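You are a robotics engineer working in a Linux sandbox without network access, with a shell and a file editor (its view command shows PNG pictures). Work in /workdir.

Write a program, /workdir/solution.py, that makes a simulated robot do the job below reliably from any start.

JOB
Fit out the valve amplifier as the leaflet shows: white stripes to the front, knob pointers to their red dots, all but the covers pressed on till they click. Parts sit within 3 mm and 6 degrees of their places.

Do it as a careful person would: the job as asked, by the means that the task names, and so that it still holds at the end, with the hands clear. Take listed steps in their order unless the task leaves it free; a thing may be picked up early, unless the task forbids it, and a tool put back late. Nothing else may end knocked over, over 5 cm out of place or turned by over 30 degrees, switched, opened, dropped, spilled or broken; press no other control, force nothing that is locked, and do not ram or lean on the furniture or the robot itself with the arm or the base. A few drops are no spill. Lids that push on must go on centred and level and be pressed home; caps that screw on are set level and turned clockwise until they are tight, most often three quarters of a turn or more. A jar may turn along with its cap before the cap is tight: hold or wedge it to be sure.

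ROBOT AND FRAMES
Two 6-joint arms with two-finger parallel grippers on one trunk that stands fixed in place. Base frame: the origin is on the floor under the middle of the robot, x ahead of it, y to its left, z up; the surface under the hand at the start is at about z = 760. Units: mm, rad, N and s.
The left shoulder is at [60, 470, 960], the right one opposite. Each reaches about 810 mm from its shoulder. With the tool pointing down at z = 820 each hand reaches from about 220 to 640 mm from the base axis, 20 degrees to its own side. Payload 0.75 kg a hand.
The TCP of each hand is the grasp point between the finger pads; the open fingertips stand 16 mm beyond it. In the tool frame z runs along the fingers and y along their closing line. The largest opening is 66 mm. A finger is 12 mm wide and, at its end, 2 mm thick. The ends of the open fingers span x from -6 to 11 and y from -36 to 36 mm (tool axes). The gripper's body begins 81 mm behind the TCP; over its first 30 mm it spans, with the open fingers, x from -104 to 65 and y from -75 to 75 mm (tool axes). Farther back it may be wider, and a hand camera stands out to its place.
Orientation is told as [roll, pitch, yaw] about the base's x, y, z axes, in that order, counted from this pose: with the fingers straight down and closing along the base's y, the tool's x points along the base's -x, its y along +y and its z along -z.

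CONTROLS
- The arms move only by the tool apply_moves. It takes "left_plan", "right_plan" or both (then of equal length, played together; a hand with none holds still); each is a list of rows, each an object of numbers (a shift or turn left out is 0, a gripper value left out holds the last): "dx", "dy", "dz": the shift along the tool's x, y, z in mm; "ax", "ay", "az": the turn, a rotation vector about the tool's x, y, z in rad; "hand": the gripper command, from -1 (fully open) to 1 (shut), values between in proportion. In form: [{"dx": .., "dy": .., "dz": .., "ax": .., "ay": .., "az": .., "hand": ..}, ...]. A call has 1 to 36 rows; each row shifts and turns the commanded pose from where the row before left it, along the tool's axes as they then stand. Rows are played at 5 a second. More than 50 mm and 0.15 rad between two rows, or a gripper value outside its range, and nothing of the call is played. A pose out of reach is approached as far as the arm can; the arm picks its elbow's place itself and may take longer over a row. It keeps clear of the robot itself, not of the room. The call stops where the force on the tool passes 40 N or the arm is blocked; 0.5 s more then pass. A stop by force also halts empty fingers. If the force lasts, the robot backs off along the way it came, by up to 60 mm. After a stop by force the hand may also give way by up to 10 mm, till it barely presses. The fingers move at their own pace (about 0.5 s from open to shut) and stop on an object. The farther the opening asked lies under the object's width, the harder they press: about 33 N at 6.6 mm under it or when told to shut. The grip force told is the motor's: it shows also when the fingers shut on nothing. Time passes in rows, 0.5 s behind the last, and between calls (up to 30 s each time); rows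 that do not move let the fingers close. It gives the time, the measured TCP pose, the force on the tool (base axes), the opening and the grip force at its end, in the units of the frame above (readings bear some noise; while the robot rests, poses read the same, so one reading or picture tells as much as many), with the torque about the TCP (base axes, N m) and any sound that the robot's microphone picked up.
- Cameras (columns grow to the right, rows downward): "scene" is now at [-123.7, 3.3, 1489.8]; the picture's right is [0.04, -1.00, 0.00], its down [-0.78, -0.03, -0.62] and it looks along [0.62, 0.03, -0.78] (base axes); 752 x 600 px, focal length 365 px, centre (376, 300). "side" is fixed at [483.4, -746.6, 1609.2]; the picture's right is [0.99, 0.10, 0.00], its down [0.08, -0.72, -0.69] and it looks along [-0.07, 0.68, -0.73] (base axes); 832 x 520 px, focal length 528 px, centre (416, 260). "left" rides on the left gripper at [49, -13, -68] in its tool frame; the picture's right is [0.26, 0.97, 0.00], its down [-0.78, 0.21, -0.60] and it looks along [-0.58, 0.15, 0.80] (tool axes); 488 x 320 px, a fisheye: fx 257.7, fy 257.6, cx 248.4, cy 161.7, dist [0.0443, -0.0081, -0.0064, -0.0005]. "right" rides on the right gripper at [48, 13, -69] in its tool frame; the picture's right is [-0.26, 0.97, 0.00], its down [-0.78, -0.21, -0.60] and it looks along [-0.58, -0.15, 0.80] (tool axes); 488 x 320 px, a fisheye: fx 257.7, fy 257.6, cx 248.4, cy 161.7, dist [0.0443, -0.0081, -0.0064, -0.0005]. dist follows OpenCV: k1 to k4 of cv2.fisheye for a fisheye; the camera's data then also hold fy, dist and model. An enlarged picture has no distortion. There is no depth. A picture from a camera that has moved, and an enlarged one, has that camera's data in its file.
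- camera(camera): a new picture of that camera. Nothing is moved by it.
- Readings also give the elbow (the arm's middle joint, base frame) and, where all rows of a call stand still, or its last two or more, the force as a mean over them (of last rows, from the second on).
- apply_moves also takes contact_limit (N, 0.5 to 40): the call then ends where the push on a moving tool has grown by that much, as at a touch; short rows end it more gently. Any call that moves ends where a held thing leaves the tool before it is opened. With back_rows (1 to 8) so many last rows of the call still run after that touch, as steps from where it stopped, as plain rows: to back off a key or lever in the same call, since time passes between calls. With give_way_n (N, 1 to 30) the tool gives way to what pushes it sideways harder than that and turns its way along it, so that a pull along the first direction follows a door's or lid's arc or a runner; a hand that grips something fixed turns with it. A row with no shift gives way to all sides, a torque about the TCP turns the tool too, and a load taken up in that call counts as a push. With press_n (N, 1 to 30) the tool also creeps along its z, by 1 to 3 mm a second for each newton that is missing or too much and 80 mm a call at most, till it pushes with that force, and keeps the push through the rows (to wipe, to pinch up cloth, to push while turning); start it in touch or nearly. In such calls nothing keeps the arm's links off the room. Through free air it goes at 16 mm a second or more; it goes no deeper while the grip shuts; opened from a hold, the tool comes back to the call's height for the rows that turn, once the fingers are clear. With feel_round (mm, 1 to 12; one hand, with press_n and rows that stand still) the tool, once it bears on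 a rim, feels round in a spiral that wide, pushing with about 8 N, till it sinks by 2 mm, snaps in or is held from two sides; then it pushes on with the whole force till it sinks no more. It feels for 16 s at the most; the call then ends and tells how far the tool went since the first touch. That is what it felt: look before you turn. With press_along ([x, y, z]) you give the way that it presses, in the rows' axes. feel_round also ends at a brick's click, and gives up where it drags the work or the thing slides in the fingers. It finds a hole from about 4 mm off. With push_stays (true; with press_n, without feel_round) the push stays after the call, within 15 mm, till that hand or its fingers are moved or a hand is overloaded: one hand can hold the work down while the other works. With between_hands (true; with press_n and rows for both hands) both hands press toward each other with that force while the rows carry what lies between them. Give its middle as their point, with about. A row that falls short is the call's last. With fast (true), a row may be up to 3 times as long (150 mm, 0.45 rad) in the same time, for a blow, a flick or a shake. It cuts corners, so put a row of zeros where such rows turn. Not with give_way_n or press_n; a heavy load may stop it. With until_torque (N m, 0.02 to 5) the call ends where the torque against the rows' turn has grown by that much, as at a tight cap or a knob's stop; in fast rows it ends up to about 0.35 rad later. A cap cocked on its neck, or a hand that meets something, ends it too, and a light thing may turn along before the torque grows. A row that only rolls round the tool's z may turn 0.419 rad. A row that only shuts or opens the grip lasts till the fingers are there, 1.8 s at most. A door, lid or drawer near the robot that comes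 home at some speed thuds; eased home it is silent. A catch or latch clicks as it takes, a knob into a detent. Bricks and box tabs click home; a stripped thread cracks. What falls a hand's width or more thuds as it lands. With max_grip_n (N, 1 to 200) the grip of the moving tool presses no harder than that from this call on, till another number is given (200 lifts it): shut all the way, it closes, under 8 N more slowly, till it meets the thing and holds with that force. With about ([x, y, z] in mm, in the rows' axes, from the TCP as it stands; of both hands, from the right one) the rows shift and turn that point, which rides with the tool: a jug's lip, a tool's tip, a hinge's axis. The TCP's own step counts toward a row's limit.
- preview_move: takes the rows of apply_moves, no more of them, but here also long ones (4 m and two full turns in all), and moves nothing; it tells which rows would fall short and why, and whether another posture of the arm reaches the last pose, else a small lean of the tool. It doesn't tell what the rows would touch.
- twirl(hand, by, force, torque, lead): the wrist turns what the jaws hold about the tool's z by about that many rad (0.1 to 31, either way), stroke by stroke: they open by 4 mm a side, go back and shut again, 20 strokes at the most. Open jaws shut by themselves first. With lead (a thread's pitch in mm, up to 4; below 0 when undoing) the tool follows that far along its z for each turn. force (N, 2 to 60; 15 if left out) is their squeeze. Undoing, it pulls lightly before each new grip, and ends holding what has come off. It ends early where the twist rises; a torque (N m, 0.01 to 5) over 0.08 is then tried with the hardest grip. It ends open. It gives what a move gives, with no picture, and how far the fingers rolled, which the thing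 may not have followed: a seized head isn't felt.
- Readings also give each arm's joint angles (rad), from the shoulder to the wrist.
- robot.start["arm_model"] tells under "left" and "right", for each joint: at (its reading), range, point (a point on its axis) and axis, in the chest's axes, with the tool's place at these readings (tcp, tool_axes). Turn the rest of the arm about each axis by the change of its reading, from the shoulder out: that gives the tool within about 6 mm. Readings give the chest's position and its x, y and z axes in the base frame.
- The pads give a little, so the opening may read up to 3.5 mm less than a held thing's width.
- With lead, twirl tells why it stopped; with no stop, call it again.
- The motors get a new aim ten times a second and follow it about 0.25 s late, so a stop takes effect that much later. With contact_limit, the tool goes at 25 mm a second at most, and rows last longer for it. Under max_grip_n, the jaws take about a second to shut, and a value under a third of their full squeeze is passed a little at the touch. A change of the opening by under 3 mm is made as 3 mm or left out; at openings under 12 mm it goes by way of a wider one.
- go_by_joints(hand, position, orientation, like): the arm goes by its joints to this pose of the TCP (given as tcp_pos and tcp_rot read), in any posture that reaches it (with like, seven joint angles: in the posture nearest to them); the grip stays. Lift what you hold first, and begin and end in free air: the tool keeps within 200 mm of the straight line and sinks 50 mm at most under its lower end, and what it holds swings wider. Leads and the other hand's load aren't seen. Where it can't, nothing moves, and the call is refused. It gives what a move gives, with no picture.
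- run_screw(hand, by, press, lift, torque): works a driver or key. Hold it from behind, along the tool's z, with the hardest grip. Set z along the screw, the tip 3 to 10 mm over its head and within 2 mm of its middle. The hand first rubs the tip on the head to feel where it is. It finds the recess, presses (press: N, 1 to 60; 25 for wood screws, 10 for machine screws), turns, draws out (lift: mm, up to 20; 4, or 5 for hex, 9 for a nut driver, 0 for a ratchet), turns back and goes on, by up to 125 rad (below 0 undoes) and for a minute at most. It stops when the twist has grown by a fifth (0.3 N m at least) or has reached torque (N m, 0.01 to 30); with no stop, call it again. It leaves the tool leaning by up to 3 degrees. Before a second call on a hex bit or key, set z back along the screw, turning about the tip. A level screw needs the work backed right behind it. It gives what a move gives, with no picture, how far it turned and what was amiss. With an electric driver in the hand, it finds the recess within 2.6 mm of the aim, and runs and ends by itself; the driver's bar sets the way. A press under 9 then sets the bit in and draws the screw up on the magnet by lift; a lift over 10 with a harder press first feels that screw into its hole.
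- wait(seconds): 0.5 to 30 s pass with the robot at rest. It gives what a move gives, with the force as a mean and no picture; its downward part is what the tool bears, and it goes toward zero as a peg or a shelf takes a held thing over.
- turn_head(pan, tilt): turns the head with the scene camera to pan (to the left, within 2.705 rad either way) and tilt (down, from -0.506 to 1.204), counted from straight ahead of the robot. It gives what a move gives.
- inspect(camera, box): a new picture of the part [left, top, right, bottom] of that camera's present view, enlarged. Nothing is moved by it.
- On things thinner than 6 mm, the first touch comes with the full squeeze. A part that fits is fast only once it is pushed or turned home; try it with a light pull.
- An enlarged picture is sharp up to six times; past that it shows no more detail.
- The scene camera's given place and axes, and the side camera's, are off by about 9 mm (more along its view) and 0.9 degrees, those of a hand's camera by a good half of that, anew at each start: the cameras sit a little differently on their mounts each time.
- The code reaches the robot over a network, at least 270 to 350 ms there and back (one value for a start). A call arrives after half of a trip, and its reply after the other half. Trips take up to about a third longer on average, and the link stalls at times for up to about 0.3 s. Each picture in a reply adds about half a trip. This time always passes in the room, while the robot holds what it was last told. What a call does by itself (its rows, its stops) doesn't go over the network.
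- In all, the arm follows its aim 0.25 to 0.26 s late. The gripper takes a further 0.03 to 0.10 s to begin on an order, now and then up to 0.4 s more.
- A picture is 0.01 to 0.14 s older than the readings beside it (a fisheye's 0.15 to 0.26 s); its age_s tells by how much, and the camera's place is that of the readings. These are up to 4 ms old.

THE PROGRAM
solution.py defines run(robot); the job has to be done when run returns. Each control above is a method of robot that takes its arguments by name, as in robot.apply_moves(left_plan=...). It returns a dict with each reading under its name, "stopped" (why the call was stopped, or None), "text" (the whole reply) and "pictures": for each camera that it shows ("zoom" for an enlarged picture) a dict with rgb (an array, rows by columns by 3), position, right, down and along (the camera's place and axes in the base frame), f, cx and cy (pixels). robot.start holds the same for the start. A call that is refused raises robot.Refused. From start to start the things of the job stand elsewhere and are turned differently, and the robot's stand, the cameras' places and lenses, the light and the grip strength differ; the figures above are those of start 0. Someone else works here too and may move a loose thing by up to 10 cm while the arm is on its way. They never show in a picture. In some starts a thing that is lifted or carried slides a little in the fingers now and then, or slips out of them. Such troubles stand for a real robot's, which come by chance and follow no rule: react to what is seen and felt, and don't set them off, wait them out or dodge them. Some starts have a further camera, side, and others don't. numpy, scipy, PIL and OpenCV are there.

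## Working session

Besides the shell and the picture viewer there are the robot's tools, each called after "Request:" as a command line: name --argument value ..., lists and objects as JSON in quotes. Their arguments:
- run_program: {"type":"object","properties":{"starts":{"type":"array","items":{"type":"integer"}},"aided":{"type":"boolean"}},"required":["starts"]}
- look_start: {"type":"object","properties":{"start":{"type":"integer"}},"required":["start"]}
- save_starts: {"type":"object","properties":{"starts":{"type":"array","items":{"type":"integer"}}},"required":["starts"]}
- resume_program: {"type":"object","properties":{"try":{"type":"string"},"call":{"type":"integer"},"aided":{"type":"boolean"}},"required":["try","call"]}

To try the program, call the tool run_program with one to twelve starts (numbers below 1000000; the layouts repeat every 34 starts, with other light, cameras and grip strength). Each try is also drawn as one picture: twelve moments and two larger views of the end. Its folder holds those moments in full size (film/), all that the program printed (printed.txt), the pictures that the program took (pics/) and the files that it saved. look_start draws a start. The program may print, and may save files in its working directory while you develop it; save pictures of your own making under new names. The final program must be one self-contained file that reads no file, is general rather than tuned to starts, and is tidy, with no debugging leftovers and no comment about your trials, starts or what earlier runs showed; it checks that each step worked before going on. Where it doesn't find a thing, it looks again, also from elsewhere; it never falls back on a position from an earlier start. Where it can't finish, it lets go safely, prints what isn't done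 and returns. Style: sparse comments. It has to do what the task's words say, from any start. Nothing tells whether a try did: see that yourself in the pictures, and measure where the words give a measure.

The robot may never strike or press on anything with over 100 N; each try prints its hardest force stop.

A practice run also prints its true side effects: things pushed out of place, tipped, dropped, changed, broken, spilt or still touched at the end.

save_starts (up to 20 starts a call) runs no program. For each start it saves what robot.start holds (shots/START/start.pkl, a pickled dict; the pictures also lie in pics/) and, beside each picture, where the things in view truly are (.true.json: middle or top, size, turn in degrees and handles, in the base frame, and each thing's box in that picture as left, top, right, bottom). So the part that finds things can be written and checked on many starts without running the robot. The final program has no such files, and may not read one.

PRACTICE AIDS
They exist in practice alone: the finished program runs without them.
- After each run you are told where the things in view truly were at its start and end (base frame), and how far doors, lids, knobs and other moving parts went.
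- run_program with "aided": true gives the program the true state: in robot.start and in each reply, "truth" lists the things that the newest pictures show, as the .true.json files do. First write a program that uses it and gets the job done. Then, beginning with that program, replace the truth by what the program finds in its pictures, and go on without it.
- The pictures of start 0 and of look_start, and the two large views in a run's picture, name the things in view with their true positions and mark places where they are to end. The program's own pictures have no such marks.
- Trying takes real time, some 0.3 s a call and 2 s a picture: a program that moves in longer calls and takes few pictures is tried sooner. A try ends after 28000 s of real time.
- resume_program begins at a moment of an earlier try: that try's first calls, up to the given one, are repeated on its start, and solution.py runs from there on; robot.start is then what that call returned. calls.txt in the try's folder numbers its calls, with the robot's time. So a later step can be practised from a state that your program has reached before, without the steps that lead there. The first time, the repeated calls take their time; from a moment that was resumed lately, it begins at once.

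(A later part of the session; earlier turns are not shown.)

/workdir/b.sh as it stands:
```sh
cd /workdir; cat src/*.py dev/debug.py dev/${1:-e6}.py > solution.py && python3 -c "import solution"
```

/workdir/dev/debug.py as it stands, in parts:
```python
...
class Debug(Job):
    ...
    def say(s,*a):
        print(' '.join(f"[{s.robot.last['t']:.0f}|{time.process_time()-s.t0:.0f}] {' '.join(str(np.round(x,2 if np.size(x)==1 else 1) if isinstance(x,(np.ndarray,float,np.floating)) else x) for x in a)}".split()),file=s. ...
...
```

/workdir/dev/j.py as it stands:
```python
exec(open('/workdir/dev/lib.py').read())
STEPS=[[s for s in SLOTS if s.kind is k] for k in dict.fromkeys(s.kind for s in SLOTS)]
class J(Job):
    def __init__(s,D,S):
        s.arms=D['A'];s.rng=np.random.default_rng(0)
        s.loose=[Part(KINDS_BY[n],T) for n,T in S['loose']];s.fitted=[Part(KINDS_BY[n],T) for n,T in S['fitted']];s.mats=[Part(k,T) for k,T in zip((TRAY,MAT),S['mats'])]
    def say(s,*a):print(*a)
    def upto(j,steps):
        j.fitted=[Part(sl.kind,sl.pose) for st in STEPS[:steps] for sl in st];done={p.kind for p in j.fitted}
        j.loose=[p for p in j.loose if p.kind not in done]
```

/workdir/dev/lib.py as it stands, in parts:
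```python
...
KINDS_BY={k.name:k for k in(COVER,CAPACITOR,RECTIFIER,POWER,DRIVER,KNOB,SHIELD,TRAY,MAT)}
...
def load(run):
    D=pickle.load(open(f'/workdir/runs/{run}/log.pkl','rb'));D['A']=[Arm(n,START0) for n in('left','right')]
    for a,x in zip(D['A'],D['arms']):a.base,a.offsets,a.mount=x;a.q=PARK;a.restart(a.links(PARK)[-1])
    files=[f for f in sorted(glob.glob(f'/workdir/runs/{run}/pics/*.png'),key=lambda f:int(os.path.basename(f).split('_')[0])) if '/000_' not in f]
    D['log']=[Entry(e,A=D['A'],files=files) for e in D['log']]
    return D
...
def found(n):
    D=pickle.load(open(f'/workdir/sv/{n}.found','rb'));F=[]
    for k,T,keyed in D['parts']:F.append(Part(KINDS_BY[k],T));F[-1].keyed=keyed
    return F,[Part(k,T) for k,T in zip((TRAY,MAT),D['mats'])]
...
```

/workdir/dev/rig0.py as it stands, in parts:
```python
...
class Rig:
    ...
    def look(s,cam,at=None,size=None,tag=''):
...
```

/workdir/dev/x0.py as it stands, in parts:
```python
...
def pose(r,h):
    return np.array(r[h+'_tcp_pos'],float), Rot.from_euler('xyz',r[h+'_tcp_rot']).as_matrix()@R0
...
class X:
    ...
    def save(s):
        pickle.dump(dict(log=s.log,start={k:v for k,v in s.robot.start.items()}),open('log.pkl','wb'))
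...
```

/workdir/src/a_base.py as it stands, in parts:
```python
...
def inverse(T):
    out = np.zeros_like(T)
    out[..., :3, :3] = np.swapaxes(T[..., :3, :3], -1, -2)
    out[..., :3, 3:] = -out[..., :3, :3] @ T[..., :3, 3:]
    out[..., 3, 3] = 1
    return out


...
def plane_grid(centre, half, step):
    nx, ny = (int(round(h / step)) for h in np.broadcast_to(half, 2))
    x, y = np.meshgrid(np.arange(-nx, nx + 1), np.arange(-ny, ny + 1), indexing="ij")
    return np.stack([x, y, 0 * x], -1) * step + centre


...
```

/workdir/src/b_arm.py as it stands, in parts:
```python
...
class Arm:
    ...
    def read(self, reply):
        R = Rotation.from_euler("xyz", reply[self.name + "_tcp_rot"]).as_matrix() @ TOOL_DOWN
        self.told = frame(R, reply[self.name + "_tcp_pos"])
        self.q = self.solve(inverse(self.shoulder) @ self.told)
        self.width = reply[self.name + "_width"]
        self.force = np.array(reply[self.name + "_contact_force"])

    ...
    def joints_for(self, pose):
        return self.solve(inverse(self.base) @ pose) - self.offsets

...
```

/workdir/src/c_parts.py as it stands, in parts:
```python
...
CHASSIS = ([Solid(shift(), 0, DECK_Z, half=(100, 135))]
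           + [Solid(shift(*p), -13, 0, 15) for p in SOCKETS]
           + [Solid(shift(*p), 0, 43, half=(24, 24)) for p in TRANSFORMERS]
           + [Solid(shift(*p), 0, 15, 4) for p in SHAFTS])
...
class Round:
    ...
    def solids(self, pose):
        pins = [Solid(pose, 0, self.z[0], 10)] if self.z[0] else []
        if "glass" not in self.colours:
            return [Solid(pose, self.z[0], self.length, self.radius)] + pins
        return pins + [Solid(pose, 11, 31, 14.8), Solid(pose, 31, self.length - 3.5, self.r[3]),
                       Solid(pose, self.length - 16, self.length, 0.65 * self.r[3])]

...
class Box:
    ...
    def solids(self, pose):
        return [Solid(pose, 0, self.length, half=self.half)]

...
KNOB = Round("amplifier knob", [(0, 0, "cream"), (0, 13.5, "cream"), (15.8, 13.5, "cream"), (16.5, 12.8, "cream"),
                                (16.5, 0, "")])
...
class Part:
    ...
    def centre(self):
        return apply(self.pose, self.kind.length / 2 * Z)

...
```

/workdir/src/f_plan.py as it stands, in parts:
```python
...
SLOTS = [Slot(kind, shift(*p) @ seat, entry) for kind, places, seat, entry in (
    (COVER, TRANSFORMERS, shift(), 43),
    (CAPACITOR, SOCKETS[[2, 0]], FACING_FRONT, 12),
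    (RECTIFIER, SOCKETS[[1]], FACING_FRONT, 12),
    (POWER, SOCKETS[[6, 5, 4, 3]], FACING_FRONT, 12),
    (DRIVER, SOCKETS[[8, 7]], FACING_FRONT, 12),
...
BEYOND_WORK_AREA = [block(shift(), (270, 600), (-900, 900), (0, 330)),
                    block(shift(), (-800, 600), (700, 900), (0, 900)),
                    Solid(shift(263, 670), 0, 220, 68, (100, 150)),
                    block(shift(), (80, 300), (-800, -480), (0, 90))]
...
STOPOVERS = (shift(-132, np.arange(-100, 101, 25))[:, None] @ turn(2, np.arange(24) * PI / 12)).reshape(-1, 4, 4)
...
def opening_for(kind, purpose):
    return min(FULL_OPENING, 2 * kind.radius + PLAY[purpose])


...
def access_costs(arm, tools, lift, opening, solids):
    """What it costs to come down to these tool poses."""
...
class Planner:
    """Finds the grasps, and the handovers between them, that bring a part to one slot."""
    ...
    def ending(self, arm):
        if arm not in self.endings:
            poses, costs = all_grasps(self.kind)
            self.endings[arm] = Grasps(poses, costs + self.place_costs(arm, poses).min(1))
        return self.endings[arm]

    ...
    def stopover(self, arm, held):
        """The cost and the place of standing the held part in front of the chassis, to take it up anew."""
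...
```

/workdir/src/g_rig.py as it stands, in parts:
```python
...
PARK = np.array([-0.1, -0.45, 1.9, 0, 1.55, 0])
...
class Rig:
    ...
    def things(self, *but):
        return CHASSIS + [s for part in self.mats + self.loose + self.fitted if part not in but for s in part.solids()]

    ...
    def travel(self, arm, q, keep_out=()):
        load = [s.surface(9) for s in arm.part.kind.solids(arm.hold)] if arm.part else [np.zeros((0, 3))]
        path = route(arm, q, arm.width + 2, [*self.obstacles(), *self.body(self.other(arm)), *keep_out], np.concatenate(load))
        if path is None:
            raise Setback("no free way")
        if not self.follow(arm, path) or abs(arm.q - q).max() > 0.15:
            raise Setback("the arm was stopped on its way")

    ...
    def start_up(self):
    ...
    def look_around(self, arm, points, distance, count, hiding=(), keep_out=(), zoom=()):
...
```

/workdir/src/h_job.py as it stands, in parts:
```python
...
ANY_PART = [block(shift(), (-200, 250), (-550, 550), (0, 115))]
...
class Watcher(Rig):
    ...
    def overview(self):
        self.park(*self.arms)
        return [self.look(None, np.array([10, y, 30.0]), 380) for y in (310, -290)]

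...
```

```bash
cd /workdir && grep -v "  press\|settled" runs/031_start14/notes.txt | awk -F'[[|]' '$2>1990 && $2<2280' | cut -c1-170; for r in runs/03[01]*; do echo $r; awk '/PLAN|ASIDE/{k=$3" "$4; g=$NF} /probe/{if(k~/knob/) printf "%s:%s  ", $3, $0}' $r/notes.txt | sed 's/\[[0-9]*|[0-9]*\] probe [0-9]*//g' | cut -c1-260; echo; done | grep -v '^$' | head -60
```

```text
[2002|182] probe 0 [-0.2 0.1 -4.9 0.3 0.1 -0.4] [ 0.8 -1.2 1.4]
[2005|182] down [-0.6 -0.1 2.4 0.1 0.3 0.3] [-0.3 -1. 4.5]
[2007|182] press 8 [-0. -0. -0.] [ 0.1 -0.1 0.2] F [ 0.9 -0.7 7.6]
[2010|182] press 16 [ 0.1 0. -0.2] [-0.3 0.1 0. ] F [ 2.2 -2.5 16.8]
[2013|182] press 23 [ 0.2 0.1 -0.2] [-0.3 0.1 0. ] F [ 2.6 -2.6 23.3]
[2014|182] TEXT appl heard: snap
[2015|182] press 29 [ 0. 0.5 -1.1] [-0.3 -0. 0. ] F [ 3.1 -2.6 23.4]
[2029|182] fit 71 [-0.1 -0.1 1.1 0.1 0.1 0. ] 0.67 115 mark 1 0.99 0.01
[2029|182] CHECK driver valve True True [0.1 0.1 1.1] -0.09
[2029|183] PLAN amplifier knob [ -88.9 -220.7 16.8] up True left 8.15 h12/t30
[2042|183] fit 72 [-0.3 -1.6 0.2 -0. 0. 0. ] 0.85 63 mark -2 0.79 0.01 1.64
[2049|183] pick pick [ 0.7 0.4 -0.6 0.2 -0.1 0.3] [ 1.5 -1.7 2.3]
[2052|183] width 25.6
[2055|183] fit 73 [-0.8 -0.8 0. -0. -0. -0. ] 0.86 36 mark 0 0.68 0.07
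[2055|183] PLAN amplifier knob [ -90.8 -224. 48.3] up True left 4.62 h12/t30
[2063|184] fit 74 [ 0.6 0.8 2. 1.2 -0.1 0. ] 0.67 67 mark 0 0.69 0.76 0.08
[2080|184] probe 0 [-0.8 -0.4 -4.6 -0.5 -0.1 -0.2] [ 2.4 -0.5 2.8]
[2082|184] down [-0.7 -0.9 3.1 -0.7 -0.1 -0.3] [-8.3 4.7 9.3]
[2085|184] press 4 [-0.1 -0. -0. ] [ 0. -0.1 -0.2] F [0.3 1.7 9.1]
[2099|184] fit 75 [ 0. 0.2 1.6 -0. -0. -0. ] 0.86 50 mark -1 0.97 0.01
[2099|184] CHECK amplifier knob True False [0. 0.2 1.6] -2.19
[2109|184] fit 76 [-2.4 -1. -0.2 0. -0. 0. ] 0.67 82 mark -1 0.90 0.01 2.04
[2116|184] pick pick [-0.7 0. 0.8 -0.8 0.1 -0.1] [ 1.3 -1. 2.3]
[2118|184] width 25.0
[2133|185] fit 77 [ 0.1 0.1 2. -0. -0. -0. ] 0.85 50 mark 2 0.97 0.01
[2133|185] CHECK amplifier knob True False [0.1 0.1 2. ] 1.02
[2152|185] press 8 [ 0.3 -0.2 -0.1] [-0.1 -0.1 0. ] F [ 3.3 -1.3 9.2]
[2154|185] press 16 [ 0.4 -0.1 -0.2] [-0.3 -0.1 -0.2] F [ 3.2 -1.6 14.1]
[2157|185] press 23 [ 0.5 0. -0.3] [-0.3 -0.3 -0.2] F [ 0.4 -1.5 18.9]
[2159|185] TEXT appl heard: snap
[2160|185] press 29 [ 0.3 0.3 -0.9] [-0.3 -0.3 0. ] F [ 2.5 -2. 27.5]
[2170|185] fit 78 [ 0. -0. 0.6 0. -0. 0. ] 0.8 50 mark 0 0.97 0.0
[2170|185] CHECK amplifier knob True True [ 0. -0. 0.6] 0.65
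[2181|187] fit 79 [ 0.4 0.6 0.3 -0. 0.1 -0. ] 0.86 96 mark 0 0.72 0.01 1.44
[2188|187] pick pick [-0. -0.6 -0.1 -0. -0.4 0.2] [1.5 1.8 2.2]
[2190|187] width 25.9
[2194|187] fit 80 [-0.1 0.7 0. -0.1 0. 0. ] 0.88 53 mark 1 0.59 0.09 1.67
[2194|188] PLAN amplifier knob [ -87.6 -291.2 46.5] up True right 36.05 h11/t0 h11/t180 h10/t60
[2211|188] fit 81 [-0.4 0.4 -0.9 -0.2 0.4 0. ] 0.68 154 mark -2 0.65 0.01 0.75 1.27
[2219|188] meet [ 0.6 0.2 0.3 -0.1 0. 0.5]
[2222|188] widths 25.9 25.6
[2234|188] fit 82 [ 0.8 0.4 -0.1 -0.1 -0.1 -0. ] 0.68 94 mark 0 0.00 0.08 1.91
[2234|189] PLAN amplifier knob [ -55.5 -211.4 220.7] lying True left 26.12 h11/t180 h10/t60
[2247|190] fit 83 [-0.1 1. 0.3 0.1 -0.3 0. ] 0.76 130 mark 2 0.02 0.02 0.77 1.93
[2255|190] meet [ 0.4 -0.6 0.2 0.3 0.1 -0.5]
[2258|190] widths 25.6 25.6
[2270|190] fit 84 [-0.4 -0.3 -0. -0.1 0. 0. ] 0.73 96 mark 0 0.00 0.08 1.62
[2277|190] fit 85 [-0.1 -0.3 -0.1 -1.1 -0.8 0. ] 0.67 75 mark 121 0.85 0.0 0.45
[2277|191] PLAN amplifier knob [ -63.1 -108.4 239.1] lying True right 34.1 h10/t61 h11/t165 h10/t60
runs/030_start113
0: [ 1.5 -0.4 -1.9 -0.5 -0.2 0.1] [-5. 2.8 9.1]  1: [ 0. 0.4 -4.5 -0.5 0.3 0.3] [-0.2 -1.2 2.7]  0: [-0.3 0.5 -4.5 0.3 0.2 -0.2] [0.9 2.5 1.6]  0: [-0.1 0.5 -2.6 0.3 0.4 -0.1] [ 0.9 0.2 12.5]  1: [-0.7 -0.5 -5.8 -0.4 0.2 -0. ] [-0.5 -0.1 3.1]  
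runs/030_start114
runs/030_start117
0: [ 0.1 -0.6 -5.7 -0.4 -0. -0.1] [1. 2.3 2.2]  0: [-0. -0.4 -5.5 -0.3 -0.1 0. ] [2.3 1.9 2.3]  0: [-0.3 0.5 -2.8 -0.1 0.4 0.1] [-0.5 -1.7 6. ]  
runs/030_start118
0: [-0.3 -0.5 -2.8 0.3 -0.2 0.1] [-2.8 -5.7 3.8]  0: [-0.5 0.5 -4.3 0.2 -0.1 -0.1] [-0.2 0.8 3. ]  0: [-0.2 -0.1 -5.5 -0.1 0. 0.5] [1.2 1.3 2.8]  
runs/030_start119
0: [ 0.8 -0.3 -4.2 0.1 0.2 -0. ] [1.9 0.4 3.1]  0: [-0.4 0.1 -5.3 -0.1 -0.2 0.2] [ -2. -10.2 2.4]  0: [ 0.8 0.9 -2.3 -0. -0.2 0.8] [-5.9 -7.3 0.9]  1: [-0.5 0. -5.1 -0.2 0.2 0.1] [1. 1.2 2.3]  
runs/030_start120
0: [-0.4 -0.4 -2.7 0.6 -0.4 0.6] [10.1 16. 0.8]  1: [-0.5 -0.2 -9. -0.3 0.4 -0. ] [-3.8 -6.1 -0.1]  0: [-0.7 -0.2 -5.1 -0.5 0.2 -0.4] [1.3 2.1 1.8]  0: [-0.5 -0.4 -5.7 -0.4 -0. 0.1] [0.9 1.9 2.9]  
runs/030_start14
0: [ 0. -0.8 -4.3 -0.1 -0.3 -0.1] [0.8 0.9 2.2]  0: [-0.4 0.3 -4.6 -0. -0.1 -0.3] [ 1.4 -0.9 2.4]  0: [-0.3 -0.9 -2.7 -0.3 0.2 0.4] [-2.6 -2.7 4.3]  
runs/030_start19
0: [-0.5 0.1 -4.7 0.4 0.3 0.1] [ 1.1 -2.2 2.8]  0: [-0.2 -0.4 -6.5 -0.1 0.2 0.2] [2.8 3.7 1.8]  0: [-0.3 -0.7 -4.4 -0.1 -0.2 0.5] [0.9 1.3 3.2]  
runs/030_start25
0: [ 0. 0.4 -1.4 -0.2 -0.8 0.3] [-2.6 -4.9 5.9]  1: [ 0.5 0.2 -0.8 0.6 -0.4 -0. ] [ -3.1 -11. 4.1]  2: [ 2.2 0.4 -0.6 0.2 -0.7 -0. ] [ -0.8 -11.3 5.8]  3: [ 1. 3.9 -0.6 0.8 -0.1 -0.3] [ -1. -11.9 4. ]  4: [-1.1 1. -2.2 -0.1 0. -0.3] [ -3.8 -13.9 6.5]  5: [-1.6
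runs/030_start7
0: [-0.6 -0.2 -4.4 0. 0.8 -0. ] [ 0.6 -0.5 3.4]  0: [-0.6 -0.5 -6.6 -0.5 0.4 -0. ] [-4.2 -5.1 2.3]  0: [-0.7 0.4 -5.5 0.3 0.6 0.1] [0.3 2.1 3.7]  
runs/031_start114
0: [ 0.2 0.1 -3.8 -0.3 0.1 -0. ] [ 1.9 -1.6 2.5]  0: [-0.2 -0.4 -4.4 0.2 -0.3 -0.3] [1.5 3.8 3.3]  0: [-0.3 -0.4 -4.3 0.1 0.1 -0.4] [1.6 0.8 2.3]  
runs/031_start117
0: [ 0.2 -0.4 -1.7 -0.1 -0.2 0. ] [-1.6 1.8 5.3]  1: [-0.6 0.4 -2.7 -0.5 -0.3 -0. ] [ 0.5 -1.8 2.2]  2: [ 1.4 -0.4 -2.2 -0.4 -0.3 -0.2] [ 0.1 -1.9 6.6]  3: [ 0.7 0.2 -3.5 -0.2 -0.4 0.3] [-0.2 -0.2 3.3]  0: [ 0.1 -0.7 -5.2 -0.2 -0.2 0.1] [3.4 3.9 3.2]  0: [-0.1
runs/031_start136
0: [-0. 0.1 -4.4 -0.3 -0.1 0.1] [0.7 0.3 3.3]  0: [ 0.1 -0.1 -4.7 -0. 0.3 -0.2] [1.4 3.7 2.8]  
runs/031_start14
0: [-0.8 -0.4 -4.6 -0.5 -0.1 -0.2] [ 2.4 -0.5 2.8]  0: [ 0.8 2.3 -0.7 0.9 -0.8 -0.2] [-3.1 -9.3 3.6]  1: [-0.1 2.1 -0.7 0.6 -0.3 0.2] [-1.5 -2.3 2.6]  2: [ 1.5 1.9 -0.3 0.7 -0.5 0.3] [-2.7 -5.7 4.1]  3: [ 1. 3.6 -0.4 0.6 -0.7 0.7] [-3.1 -7.2 4.2]  4: [-0.4 1.6
runs/031_start141
0: [ 0.2 -0.4 -2.9 -0. 0. -0.6] [1.7 3. 2.6]  0: [-0. 0.2 -3.1 0.3 -0.1 0.1] [2.2 1.9 2.1]  0: [-0.2 -0.4 -3. -0. 0.1 0. ] [0.7 0.5 4.3]  
runs/031_start156
0: [ 0.1 -0.1 -4.3 -0. 0.2 -0.2] [ 0.6 -1.1 1.5]  0: [-0.1 0.6 -5.6 0.2 0.1 -0. ] [-0.2 0.2 2.3]  0: [ 0.2 -0.1 -5. 0.1 -0.4 0.2] [1.9 2.1 2.3]  
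runs/031_start157
0: [ 0.6 -0.4 -2.5 -0.2 -0.5 -0.2] [-7. 4.8 5.5]  1: [-0.7 -0. -4. 0. -0.2 0. ] [ 1.3 -0.7 2.6]  0: [ 0. -0.5 -6.7 -0.1 0.2 -0.1] [-0.6 -0.6 1.8]  0: [ 0.1 -0.1 -5.1 0.1 -0.5 0. ] [1.7 0.8 2.5]  
runs/031_start158
0: [-0.9 0.5 -4. 0.1 0.1 0.3] [ 0. -0.1 2.1]  0: [ 0.1 -0.1 -5.7 -0.5 -0.3 0.2] [-0.7 -3. 2.5]  0: [-0.1 -0.3 -5.2 0.1 -0.3 -0.4] [2.7 1.5 2.2]  
runs/031_start160
0: [-0.5 -0.2 -4.5 -0.2 0. -0.6] [1.2 0.3 3.4]  0: [ 0.1 -0.1 -4. -0.2 0.3 0.2] [0.1 3.1 3.4]  0: [ 0.3 -0.6 -4.1 -0.3 -0. -0. ] [-0.9 -2.9 2.3]  
runs/031_start162
0: [ 0.4 -0.3 -5.4 0.3 -0.3 0.4] [-3.4 -7.3 1.9]  0: [-0.3 -0.7 -5.4 -0.2 0.2 -0.1] [1.2 2.1 3. ]  0: [-0.9 -0.3 -4.4 0.5 -0. 0.4] [1.8 2.2 3.7]  
```

```bash
cd /workdir && cat > /tmp/a.py <<'E'
exec(open('/workdir/dev/j.py').read())
D=load('031_start14')
f=D['fits'][80]
parts=[Part(KINDS_BY[n],T) for n,T in f['others']]
S=CHASSIS+[s for p in parts for s in p.solids()]+BEYOND_WORK_AREA
print([(p.kind.name[:6],p.centre.round()) for p in parts])
e=D['log'][f['views'][0]];T=e['tools'][1]
held=inverse(f['pose'])@T
print(held)
sl=[s for s in SLOTS if s.kind is KNOB][1]
P=Planner(D['A'],sl,S,D['log'][0]['pose'][:3,3],np.random.default_rng(0))
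for a in D['A']:
    en=P.ending(a);print(a.name,a.base[:3,3],(en.costs<np.inf).sum(),np.sort(en.costs)[:10])
    i=np.argsort(en.costs)[:5]
    for k in i:
        t=sl.pose@en.poses[k];print('   ',t[:3,2],t[:3,1],t[:3,3],a.joints_for(t))
a=D['A'][1]
c=access_costs(a,STOPOVERS@held,40,opening_for(KNOB,'pick'),S).reshape(9,24);print(c.min(1))
print(P.stopover(a,held)[0])
E
python3 /tmp/a.py
```

```text
[('amplif', array([ -72., -347.,   16.])), ('valve ', array([ -28., -283.,   26.])), ('transf', array([ 67., 103.,  69.])), ('transf', array([  67., -103.,   69.])), ('capaci', array([ 67., -47.,  78.])), ('capaci', array([67., 47., 78.])), ('rectif', array([67.,  0., 95.])), ('power ', array([  0., -93.,  89.])), ('power ', array([  0., -31.,  89.])), ('power ', array([ 0., 31., 89.])), ('power ', array([ 0., 93., 89.])), ('driver', array([-64., -53.,  77.])), ('driver', array([-64.,  53.,  77.])), ('amplif', array([-66., 108.,  56.])), ('tray', array([ -2., 278.,   4.])), ('mat', array([   9., -289.,    4.]))]
[[-1.   -0.01  0.    3.25]
 [-0.01  1.    0.   -0.66]
 [-0.    0.   -1.   19.03]
 [ 0.    0.    0.    1.  ]]
left [-431.14  342.35  200.94] 28 [5.22 5.22 5.22 5.22 5.22 5.54 5.54 5.69 6.05 6.42]
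    [ 0. -0. -1.] [0.87 0.5  0.  ] [-64.25  -3.03  67.  ] [ 0.77  0.68  1.35 -0.01  1.16 -0.26]
    [-0. -0. -1.] [ 0.87 -0.5   0.  ] [-67.75  -3.03  67.  ] [ 0.77  0.67  1.37 -0.01  1.15 -1.3 ]
    [-0. -0. -1.] [ 0.97 -0.26  0.  ] [-66.91  -3.38  67.  ] [ 0.77  0.67  1.36 -0.01  1.15 -1.04]
    [-0.  0. -1.] [-0.97 -0.26  0.  ] [-66.91   3.38  67.  ] [ 0.76  0.66  1.39 -0.01  1.14  2.62]
    [ 0.  0. -1.] [-0.87  0.5   0.  ] [-64.25   3.03  67.  ] [ 0.76  0.66  1.38 -0.01  1.14  1.83]
right [-431.11 -596.04  199.79] 2 [10.55 12.5    inf   inf   inf   inf   inf   inf   inf   inf]
    [ 0.84  0.22 -0.5 ] [ 0.26 -0.97  0.  ] [-76.89  -2.92  58.47] [ 1.23  1.16  0.78 -1.16  0.95 -1.56]
    [ 0.84  0.22 -0.5 ] [-0.26  0.97  0.  ] [-73.51  -2.01  64.53] [ 1.23  1.16  0.76 -1.14  0.96  1.56]
    [ 0.68 -0.18  0.71] [0.26 0.97 0.  ] [-72.49   1.74  54.23] [ 1.22  1.66  0.43 -2.29  1.94  1.95]
    [ 0.68 -0.18  0.71] [0.26 0.97 0.  ] [-75.9    2.65  50.7 ] [ 1.23  1.67  0.43 -2.29  1.95  1.95]
    [ 0.48 -0.13  0.87] [0.26 0.97 0.  ] [-71.83   1.56  52.55] [ 1.16  1.7   0.43 -2.55  2.04  1.93]
[2.73  inf  inf  inf  inf  inf  inf  inf  inf]
inf
```

Request:
save_starts --starts '[136,200,201,202,203,204,205,206,207,208,209,210,211,212,213,214,215,216,217,218]'

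```text
shots/136: start.pkl, pics/000_scene.true.json, pics/000_right.true.json, pics/000_left.true.json, pics/000_side.true.json
shots/200: start.pkl, pics/000_scene.true.json, pics/000_right.true.json, pics/000_left.true.json, pics/000_side.true.json
shots/201: start.pkl, pics/000_scene.true.json, pics/000_right.true.json, pics/000_left.true.json, pics/000_side.true.json
shots/202: start.pkl, pics/000_scene.true.json, pics/000_right.true.json, pics/000_left.true.json, pics/000_side.true.json
shots/203: start.pkl, pics/000_scene.true.json, pics/000_right.true.json, pics/000_left.true.json, pics/000_side.true.json
shots/204: start.pkl, pics/000_scene.true.json, pics/000_right.true.json, pics/000_left.true.json, pics/000_side.true.json
shots/205: start.pkl, pics/000_scene.true.json, pics/000_right.true.json, pics/000_left.true.json, pics/000_side.true.json
shots/206: start.pkl, pics/000_scene.true.json, pics/000_right.true.json, pics/000_left.true.json, pics/000_side.true.json
shots/207: start.pkl, pics/000_scene.true.json, pics/000_right.true.json, pics/000_left.true.json, pics/000_side.true.json
shots/208: start.pkl, pics/000_scene.true.json, pics/000_right.true.json, pics/000_left.true.json, pics/000_side.true.json
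shots/209: start.pkl, pics/000_scene.true.json, pics/000_right.true.json, pics/000_left.true.json, pics/000_side.true.json
shots/210: start.pkl, pics/000_scene.true.json, pics/000_right.true.json, pics/000_left.true.json, pics/000_side.true.json
shots/211: start.pkl, pics/000_scene.true.json, pics/000_right.true.json, pics/000_left.true.json, pics/000_side.true.json
shots/212: start.pkl, pics/000_scene.true.json, pics/000_right.true.json, pics/000_left.true.json, pics/000_side.true.json
shots/213: start.pkl, pics/000_scene.true.json, pics/000_right.true.json, pics/000_left.true.json, pics/000_side.true.json
shots/214: start.pkl, pics/000_scene.true.json, pics/000_right.true.json, pics/000_left.true.json, pics/000_side.true.json
shots/215: start.pkl, pics/000_scene.true.json, pics/000_right.true.json, pics/000_left.true.json, pics/000_side.true.json
shots/216: start.pkl, pics/000_scene.true.json, pics/000_right.true.json, pics/000_left.true.json, pics/000_side.true.json
shots/217: start.pkl, pics/000_scene.true.json, pics/000_right.true.json, pics/000_left.true.json, pics/000_side.true.json
shots/218: start.pkl, pics/000_scene.true.json, pics/000_right.true.json, pics/000_left.true.json, pics/000_side.true.json
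```

Request:
save_starts --starts '[219,220,221,222,223,224,225,226,227,228,229,230,231,232,233,234,235,236,237,238]'

```text
shots/219: start.pkl, pics/000_scene.true.json, pics/000_right.true.json, pics/000_left.true.json, pics/000_side.true.json
shots/220: start.pkl, pics/000_scene.true.json, pics/000_right.true.json, pics/000_left.true.json, pics/000_side.true.json
shots/221: start.pkl, pics/000_scene.true.json, pics/000_right.true.json, pics/000_left.true.json, pics/000_side.true.json
shots/222: start.pkl, pics/000_scene.true.json, pics/000_right.true.json, pics/000_left.true.json, pics/000_side.true.json
shots/223: start.pkl, pics/000_scene.true.json, pics/000_right.true.json, pics/000_left.true.json, pics/000_side.true.json
shots/224: start.pkl, pics/000_scene.true.json, pics/000_right.true.json, pics/000_left.true.json, pics/000_side.true.json
shots/225: start.pkl, pics/000_scene.true.json, pics/000_right.true.json, pics/000_left.true.json, pics/000_side.true.json
shots/226: start.pkl, pics/000_scene.true.json, pics/000_right.true.json, pics/000_left.true.json, pics/000_side.true.json
shots/227: start.pkl, pics/000_scene.true.json, pics/000_right.true.json, pics/000_left.true.json, pics/000_side.true.json
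shots/228: start.pkl, pics/000_scene.true.json, pics/000_right.true.json, pics/000_left.true.json, pics/000_side.true.json
shots/229: start.pkl, pics/000_scene.true.json, pics/000_right.true.json, pics/000_left.true.json, pics/000_side.true.json
shots/230: start.pkl, pics/000_scene.true.json, pics/000_right.true.json, pics/000_left.true.json, pics/000_side.true.json
shots/231: start.pkl, pics/000_scene.true.json, pics/000_right.true.json, pics/000_left.true.json, pics/000_side.true.json
shots/232: start.pkl, pics/000_scene.true.json, pics/000_right.true.json, pics/000_left.true.json, pics/000_side.true.json
shots/233: start.pkl, pics/000_scene.true.json, pics/000_right.true.json, pics/000_left.true.json, pics/000_side.true.json
shots/234: start.pkl, pics/000_scene.true.json, pics/000_right.true.json, pics/000_left.true.json, pics/000_side.true.json
shots/235: start.pkl, pics/000_scene.true.json, pics/000_right.true.json, pics/000_left.true.json, pics/000_side.true.json
shots/236: start.pkl, pics/000_scene.true.json, pics/000_right.true.json, pics/000_left.true.json, pics/000_side.true.json
shots/237: start.pkl, pics/000_scene.true.json, pics/000_right.true.json, pics/000_left.true.json, pics/000_side.true.json
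shots/238: start.pkl, pics/000_scene.true.json, pics/000_right.true.json, pics/000_left.true.json, pics/000_side.true.json
```

```bash
cd /workdir
cat src/a_base.py; cat dev/e7.py dev/t_find.py
```

```text
"""Fits out the valve amplifier.

Poses are 4x4 matrices in the amplifier's frame: the origin lies on the table under the
middle of the chassis, x points to its back, y to its left and z up. Units are mm and rad.
"""
import re
from collections import namedtuple
from contextlib import suppress
from functools import cached_property, lru_cache
from itertools import combinations

import cv2
import numpy as np
from scipy import ndimage
from scipy.optimize import least_squares
from scipy.spatial.transform import Rotation

PI = np.pi
X, Y, Z = np.eye(3)


# ---------------------------------------------------------------- geometry

def norm(v):
    return np.sqrt((v * v).sum(-1))


def unit(v):
    return v / (norm(v)[..., None] + 1e-12)


def wrap(angle):
    return (angle + PI) % (2 * PI) - PI


def shift(x=0.0, y=0.0, z=0.0):
    p = np.stack(np.broadcast_arrays(x, y, z), -1)
    T = np.zeros(p.shape[:-1] + (4, 4)) + np.eye(4)
    T[..., :3, 3] = p
    return T


def turn(axis, angle):
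    i, j = (axis + 1) % 3, (axis + 2) % 3
    T = np.zeros(np.shape(angle) + (4, 4)) + np.eye(4)
    T[..., i, i] = T[..., j, j] = np.cos(angle)
    T[..., j, i] = np.sin(angle)
    T[..., i, j] = -T[..., j, i]
    return T


def frame(R, p):
    T = shift(*p)
    T[:3, :3] = R
    return T


def inverse(T):
    out = np.zeros_like(T)
    out[..., :3, :3] = np.swapaxes(T[..., :3, :3], -1, -2)
    out[..., :3, 3:] = -out[..., :3, :3] @ T[..., :3, 3:]
    out[..., 3, 3] = 1
    return out


def apply(T, points):
    if T.ndim == 2:
        return np.asarray(points) @ T[:3, :3].T + T[:3, 3]
    return points @ np.swapaxes(T[..., :3, :3], -1, -2) + T[..., None, :3, 3]


def nudge(x):
    """A small motion, given as three shifts (mm) and three turns (hundredths of a rad)."""
    return frame(Rotation.from_rotvec(np.asarray(x[3:6]) / 100).as_matrix(), x[:3])


def nudge_of(T):
    return np.r_[T[:3, 3], Rotation.from_matrix(T[:3, :3]).as_rotvec() * 100]


def plane_grid(centre, half, step):
    nx, ny = (int(round(h / step)) for h in np.broadcast_to(half, 2))
    x, y = np.meshgrid(np.arange(-nx, nx + 1), np.arange(-ny, ny + 1), indexing="ij")
    return np.stack([x, y, 0 * x], -1) * step + centre


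def circle(angles):
    return np.stack([np.cos(angles), np.sin(angles), 0 * angles], -1)


# ---------------------------------------------------------------- cameras

class View:
    """One picture with the pose of its camera."""

    def __init__(self, picture):
        self.rgb = np.ascontiguousarray(picture["rgb"])
        self.green = np.float32(self.rgb[..., 1])
        u, _, v = np.linalg.svd(np.column_stack([picture[k] for k in ("right", "down", "along")]))
        self.told = frame(u @ v, picture["position"])
        self.pose = self.told
        self.focal = np.array([picture["f"], picture.get("fy", picture["f"])])
        self.centre = np.array([picture["cx"], picture["cy"]]) - 0.5
        self.dist = picture.get("dist")
        self.size = np.array(self.rgb.shape[1::-1])
        self.robot = []
        self.slack = 1.0

    @cached_property
    def edges(self):
        """The structure tensor of the picture: xx - yy, 2 xy and xx + yy."""
        smooth = cv2.GaussianBlur(np.log(np.float32(self.rgb) + 25), (0, 0), 0.7)
        dx, dy = (cv2.Sobel(smooth, -1, *order, scale=0.125) for order in ((1, 0), (0, 1)))
        xx, yy, xy = (dx * dx).sum(2), (dy * dy).sum(2), (dx * dy).sum(2)
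        return np.dstack([xx - yy, 2 * xy, xx + yy])

    def stretch(self, angle):
        return np.polyval([*self.dist[::-1], 1], np.minimum(angle, 1.4) ** 2)

    def pixel(self, local):
        if self.dist is None:
            return local[..., :2] / np.maximum(local[..., 2:], 1e-3) * self.focal + self.centre
        radius = norm(local[..., :2]) + 1e-9
        angle = np.arctan2(radius, local[..., 2])
        return local[..., :2] * (angle * self.stretch(angle) / radius)[..., None] * self.focal + self.centre

    def project(self, points):
        return self.pixel(apply(inverse(self.pose), points))

    def inside(self, uv, border=2):
        return ((uv > border) & (uv < self.size - 1 - border)).all(-1)

    def sample(self, image, points):
        return lookup(image, self.project(points), cv2.INTER_CUBIC)


def lookup(image, uv, method=cv2.INTER_LINEAR):
    flat = np.clip(uv, -9, 9999).astype(np.float32).reshape(-1, 2)
    block = np.pad(flat, ((0, -len(flat) % 256), (0, 0))).reshape(-1, 256, 2)
    values = cv2.remap(image, block, None, method)
    return values.reshape(-1, *image.shape[2:])[:len(flat)].reshape(uv.shape[:-1] + image.shape[2:])


# ---------------------------------------------------------------- the chassis

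DECK_Z = 45.0
SOCKET_Z = 58.0
MAT_Z = 8.0
SOCKETS = np.array([[x, y, SOCKET_Z] for x, ys in ((67, (47, 0, -47)), (0, (93, 31, -31, -93)),
                                                   (-64, (53, -53))) for y in ys])
PIN_HOLES = 8.73 * circle(PI / 8 + np.arange(8) * PI / 4)
RED_DOTS = np.array([[-46.5, y, DECK_Z - 0.1] for y in (108, 0, -108)])


def socket_candidates(view, centre, half):
    step = 0.7
    grid = plane_grid(0, 10.6, step)
    holes = np.clip((norm(grid[:, :, None] - PIN_HOLES).min(2) - 1.5) / 1.5 + 0.5, 0, 1)
    template = holes * (0.35 + 0.65 * np.clip((norm(grid) - 4.2) / 1.5 + 0.5, 0, 1))
    area = plane_grid(centre, half, step)
    score = cv2.matchTemplate(view.sample(view.green, area), template.astype(np.float32),
                              cv2.TM_CCOEFF_NORMED)
    i, j = np.nonzero((score == ndimage.maximum_filter(score, 21)) & (score > 0.5))
    best = np.argsort(-score[i, j])[:25]
    return area[i[best] + len(grid) // 2, j[best] + len(grid) // 2]


def match_sockets(found, slack):
    """Pairs sockets with found spots by the best similarity transform."""
    spots, model = found[:, :2] @ [1, 1j], SOCKETS[:, :2] @ [1, 1j]
    pairs = np.argwhere(abs(model[:, None] - spots) < slack)
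    best, result = 2.2, None
    for i, a in pairs:
        for j, b in pairs[pairs[:, 0] > i]:
            scale = (spots[a] - spots[b]) / (model[i] - model[j])
            if abs(abs(scale) - 1) > 0.2 or abs(np.angle(scale)) > 0.6:
                continue
            gap = abs((model[:, None] - model[i]) * scale + spots[a] - spots)
            score = np.clip(1 - gap.min(1) / 12, 0, 1).sum() - abs(model[i] - spots[a]) / slack / 2
            if score > best:
                near = gap.min(1) < 9
                best, result = score, (SOCKETS[near], found[gap.argmin(1)[near]])
    return result


def find_dot(view, point, radius, search):
    step = 0.25
    template = np.clip((norm(plane_grid(0, radius + 1.1, step)) - radius) / 0.9 + 0.5, 0, 1)
    patch = view.sample(view.green, plane_grid(point, radius + 1.1 + search, step))
    score = cv2.matchTemplate(patch, template.astype(np.float32), cv2.TM_CCOEFF_NORMED)
    i, j = np.unravel_index(score.argmax(), score.shape)
    last = len(score) - 1
    if score[i, j] < 0.8 or not (0 < i < last and 0 < j < last):
        return None
    fine = [(a - c) / 2 / min(a - 2 * b + c, -1e-9) for a, b, c in (score[i - 1:i + 2, j], score[i, j - 1:j + 2])]
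    return view.project(point + step * np.array([i + fine[0] - last / 2, j + fine[1] - last / 2, 0]))


def resect(view, points, pixels):
    start = view.pose

    def misfit(x):
        return np.r_[(view.pixel(apply(inverse(start @ nudge(x)), points)) - pixels).ravel(), 0.01 * x]

    fit = least_squares(misfit, np.zeros(6), loss="soft_l1", f_scale=0.5)
    view.pose = start @ nudge(fit.x)
    return np.median(abs(fit.fun))


def locate_camera(view):
    """Corrects view.pose from the marks on the chassis; returns the marks and their pixels."""
    match = match_sockets(socket_candidates(view, SOCKET_Z * Z, (130, 160)), 45)
    if match is None:
        return None
    resect(view, match[0], view.project(match[1]))
    for search in (2, 1):
        marks = []
        for socket in SOCKETS:
            holes = [(p, uv) for p in socket + PIN_HOLES if (uv := find_dot(view, p, 1.5, search)) is not None]
            marks += holes if len(holes) >= 6 else []
        marks += [(p, uv) for p in RED_DOTS if (uv := find_dot(view, p, 2.3, 2)) is not None]
        if len(marks) < 22:
            return None
        points, pixels = map(np.array, zip(*marks))
        error = resect(view, points, pixels)
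    return (points, pixels) if error < 0.4 else None


def run(robot):
    s=Debug(robot);L=[]
    def both(ds,tag,n=1,still=0):
        plans={a.name+'_plan':a.rows(np.linspace(a.aim,a.aim+ds,n+1)[1:])+[{}]*still for a in s.arms}
        r=s.take(s.robot.apply_moves(**plans))
        L.append(dict(tag=tag,t=r['t'],stopped=r['stopped'],**{a.name:dict(q=a.q,aim=a.aim,J=r[a.name+'_joint angles'],F=a.force,T=r[a.name+'_ft_torque']) for a in s.arms}))
    try:
        for a in s.arms:
            a.aim=PARK;pose=a.shoulder@a.links(a.aim)[-1]
            s.take(s.robot.go_by_joints(hand=a.name,position=pose[:3,3].tolist(),orientation=Rotation.from_matrix(pose[:3,:3]@TOOL_DOWN).as_euler("xyz").tolist(),like=np.insert(a.aim,2,0).tolist()))
        for a,(r,tilt,az) in zip(s.arms,((430,0,0.0),(660,.5,0.9))):
            q=a.solve(turn(2,-a.side*az)@shift(r,0,-10)@turn(1,PI-tilt))
            s.play(a,a.rows(np.linspace(a.aim,q,16)[1:]))
        E=np.eye(6)/1000
        for i in range(4):both(0*E[0],'zero')
        for i in range(14):both(0.02*E[5],'tiny')
        for i in range(14):both(3*E[5]*(-1)**i,'roll')
        for sg,n in((1,8),(-1,30),(1,30)):
            for i in range(n):both(2*sg*E[1],'j1')
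        for sg,n in((1,14),(-1,18),(1,18)):
            for i in range(n):both(2*sg*E[2],'j2')
        for sg,n in((1,10),(-1,12),(1,12)):
            for i in range(n):both(sg*(E[0]+2*E[3]+2*E[4]+2*E[5]),'j0345')
        d=np.array([20,30,-30,20,20,20])/1000
        for i in range(10):
            both(-d*2,'away',2);both(d*2,'back',3)
        for i in range(8):
            both(-d*2,'away',2);both(d*2,'backstill',3,3)
    except Exception:s.say(traceback.format_exc());raise
    finally:pickle.dump(L,open('log.pkl','wb'))
exec(open('/workdir/dev/lib.py').read())
from multiprocessing import Pool
def one(n):
    cv2.setNumThreads(1);V,P,A=sv(n);t=time.time();area=plane_grid(10*X,(240,530),CELL)
    M0=[find_mat(k,side,V,CHASSIS) for k,side in((TRAY,1),(MAT,-1))];F=find_parts(V,[s.kind for st in STEPS for s in st],CHASSIS+TRAY.solids(M0[0].pose)+MAT.solids(M0[1].pose),area);S=CHASSIS+[s for p in F for s in p.solids()]
    M=[find_mat(k,side,V,S) for k,side in((TRAY,1),(MAT,-1))];o=[]
    for f in F:
        p=min([p for p in P if p.kind is f.kind],key=lambda p:norm(p.centre-f.centre));d=norm(p.centre-f.centre);c=p.pose[:3,2]@f.pose[:3,2]
        if d>2 or c<.99:o.append(f'{f.kind.name[:7]} d{d:.1f} c{c:.2f} s{f.score:.2f}')
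    R=apply(M[0].pose,TRAY.RINGS);off=sorted(round(norm((R-f.pose[:3,3])[:,:2]).min(),1) for f in F if f.upright and f.centre[1]>0)
    pickle.dump(dict(parts=[(f.kind.name,f.pose,f.keyed) for f in F],mats=[m.pose for m in M]),open(f'/workdir/sv/{n}.found','wb'))
    return f"{n}: {len(F)} {time.time()-t:.0f}s min {min(f.score for f in F):.2f} mats {M[0].share:.2f} {M[1].share:.2f} {max(abs(a.pose-b.pose).max() for a,b in zip(M,M0)):.1f} ring off {np.array(off[-3:])} ends {np.array([f.closed_end for f in F if f.kind is SHIELD])} {o}"
with Pool(2) as p:print(*p.map(one,list(map(int,sys.argv[1:])) or SV),sep='\n')
```

```bash
cd /workdir && cat > /tmp/a.py <<'E'
import pickle,glob,numpy as np,json,cv2
R=[]
for d in sorted(glob.glob('shots/*'),key=lambda d:int(d[6:])):
    s=pickle.load(open(d+'/start.pkl','rb'));row=[int(d[6:])]
    tr=json.load(open(d+'/pics/000_scene.true.json'))
    for c in('scene','left','right'):
        im=s['pictures'][c]['rgb'].reshape(-1,3).astype(float);g=im[:,1]
        top=im[(g>np.percentile(g,70))&(g<=np.percentile(g,95))]
        m=top.mean(0);row+=[m[1],np.log(m[2]/m[0])*100,(im.max(1)>=250).mean()*100]
    R.append(row)
R=np.array(R);np.set_printoptions(precision=0,suppress=True,linewidth=200)
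print('n | scene g,cast,sat | left | right');print(np.percentile(R,[0,10,50,90,100],axis=0));print(R[R[:,0]==136])
for k in (1,2,3,7,8,9):
    o=np.argsort(R[:,k]);print(k,R[o[:6],0],R[o[-8:],0])
E
python3 /tmp/a.py; python3 - <<'E'
import cv2,numpy as np
ims=[cv2.imread(f'/workdir/shots/136/pics/000_{c}.png') for c in('scene','right','left')]
a=cv2.resize(ims[0][230:430,400:640],None,fx=3.2,fy=3.2,interpolation=cv2.INTER_CUBIC)
b=np.vstack(ims[1:])
cv2.imwrite('/workdir/v/a.png',np.hstack([a,b]))
E
```

```text
n | scene g,cast,sat | left | right
[[  0. 146. -37.   0. 155. -50.   0. 121. -51.   0.]
 [  8. 160. -31.   0. 170. -43.   0. 170. -40.   0.]
 [200. 179. -21.   0. 185. -34.   2. 195. -32.   1.]
 [230. 200. -13.   7. 209. -26.  12. 223. -23.  18.]
 [238. 222.  -6.  14. 250.  -9.  31. 243. -19.  29.]]
[[136. 189. -28.   7. 231. -33.  28. 196. -37.   0.]]
1 [227.  29. 202.   9. 224.  34.] [ 27. 231.  24.  35. 233. 228. 204. 208.]
2 [ 12. 202. 238. 229.  35.  22.] [226. 227. 222.  31.  32. 216.  33. 214.]
3 [  9.  29. 224. 227.  25. 203.] [231. 233.  35. 204. 236.  27. 238. 208.]
7 [  9.  25.  30.  32.  33. 227.] [  2.   4. 233.  23. 228. 238. 221. 208.]
8 [ 21.   6.  28. 214.  12. 225.] [  2. 204.   9. 221. 233.  14. 224. 208.]
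9 [  7.   8.   9.  30.  25. 136.] [ 11. 211.  23. 208.   4. 238. 221. 228.]
```

View /workdir/v/a.png

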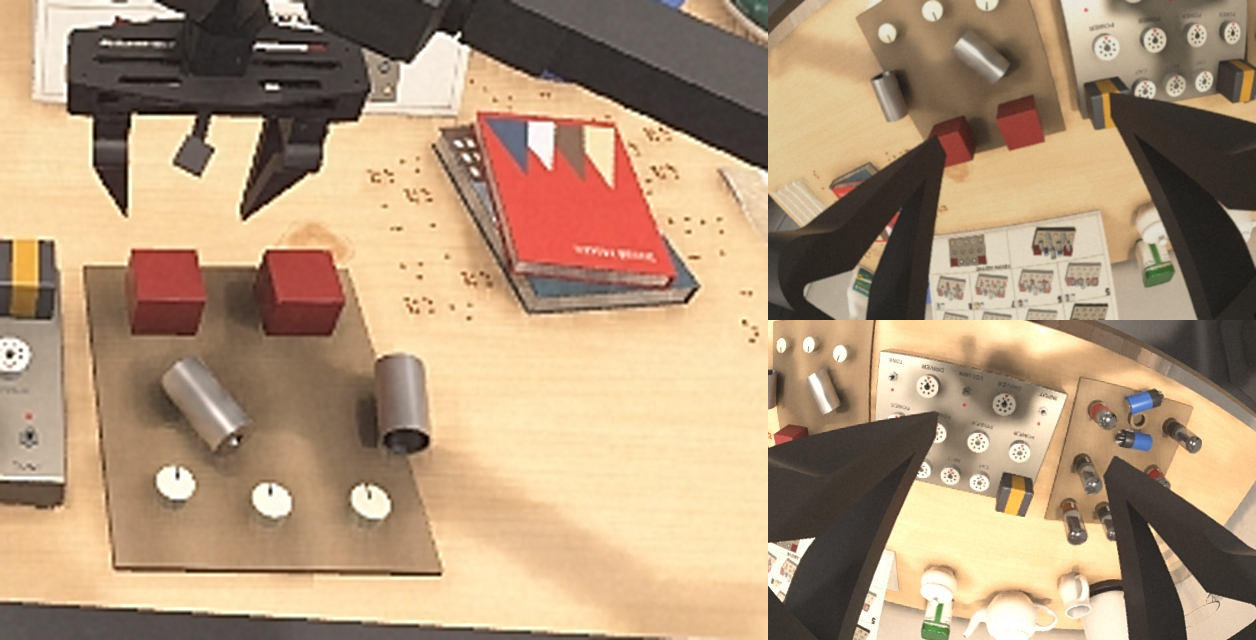

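```bash
cd /workdir && cat > dev/e15.py <<'E'
def run(robot):
    s=Debug(robot)
    try:
        s.start_up()
        views=s.overview()+[s.look(None,30*Z,380)]
        for arm in s.arms:
            ground = plane_grid(np.array([0, 290 * arm.side, 30]), (140, 140), 35).reshape(-1, 3)
            views += s.look_around(arm, ground, 260, 8, s.things(), ANY_PART)
            s.travel(arm, PARK, ANY_PART)
        s.extra['surveys']=[dict(views=[v.n for v in views])]
    except Exception:s.say(traceback.format_exc())
    finally:s.save()
E
sh b.sh e15; cat dev/mk11.py | head -30; ls sv
```

```text
import pickle,glob,base64,sys
S=[pickle.load(open(f,'rb'))['state'] for f in sorted(glob.glob('/workdir/runs/015_*/log.pkl'))]
print('import base64;STATES=pickle.loads(base64.b64decode(%r))'%base64.b64encode(pickle.dumps(S)))
print('''
class R(Debug):
    def __init__(s,robot):
        s.f=open('notes.txt','w');s.t0=0;s.servo=[];s.robot=Spy(robot,s);s.clicked=False
        st=min(STATES,key=lambda x:norm(x['arms'][0]['told'][:3,3]-robot.start['left_tcp_pos']))
        s.arms=[Arm.__new__(Arm) for _ in range(2)]
        for a,d in zip(s.arms,st['arms']):a.__dict__.update(d);a.part=None
        s.a=s.arms[0];s.T0=s.a.pose;s.P=shift(*st['part'][1][:3,3]);s.me=np.array(st['truth']['centre']);s.ref=s.now()
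        s.k=norm(np.array([t['centre'] for t in s.ref])-s.me).argmin();s.say(st['part'][0],'tool',s.T0[:3,:3].ravel())
    def now(s):return [t for t in s.robot.inspect(camera='scene',box=[120,170,400,400])['truth'] if t['name'] in('power valve','driver valve','rectifier valve','capacitor')]
    def rep(s,tag):
        n=s.now();N=np.array([t['centre'] for t in n]);ix=[norm(N-t['centre']).argmin() for t in s.ref];d=N[ix]-[t['centre'] for t in s.ref];o=d[[i for i,t in enumerate(s.ref) if i!=s.k and t['tilt']<20]];m=n[ix[s.k]]
        s.say(tag,'part',d[s.k],'tilt',m['tilt'],'yaw',m['yaw']-s.ref[s.k]['yaw'],'tray up',o[:,2].max(),'xy',norm(o[:,:2]).max(),'F',s.a.force);return o[:,2].max()
    def go(s,keys,n=4):
        keys=np.array(keys,float);x=np.concatenate([np.linspace(a,b,n+1)[1:] for a,b in zip(keys,keys[1:])])
        s.follow(s.a,s.a.joints_for(np.array([s.P@nudge(k*[1,1,1,1.745,1.745,1.745])@inverse(s.P)@s.T0 for k in x])),free=False)
    def test(s,z0=0):
        s.go([[0,0,z0,0,0,0],[0,0,16,0,0,0]]);up=s.rep('TEST')
        if up<1.5:return True
        s.go([[0,0,16,0,0,0],[0,0,6,0,0,0]])
''')
0.found
0.pkl
1.found
1.pkl
10.found
10.pkl
12.found
12.pkl
13.found
13.pkl
2.found
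2.pkl
23.found
23.pkl
3.found
3.pkl
32.found
32.pkl
4.found
4.pkl
44.found
44.pkl
5.found
5.pkl
6.found
6.pkl
7.found
7.pkl
8.found
8.pkl
9.found
9.pkl
```

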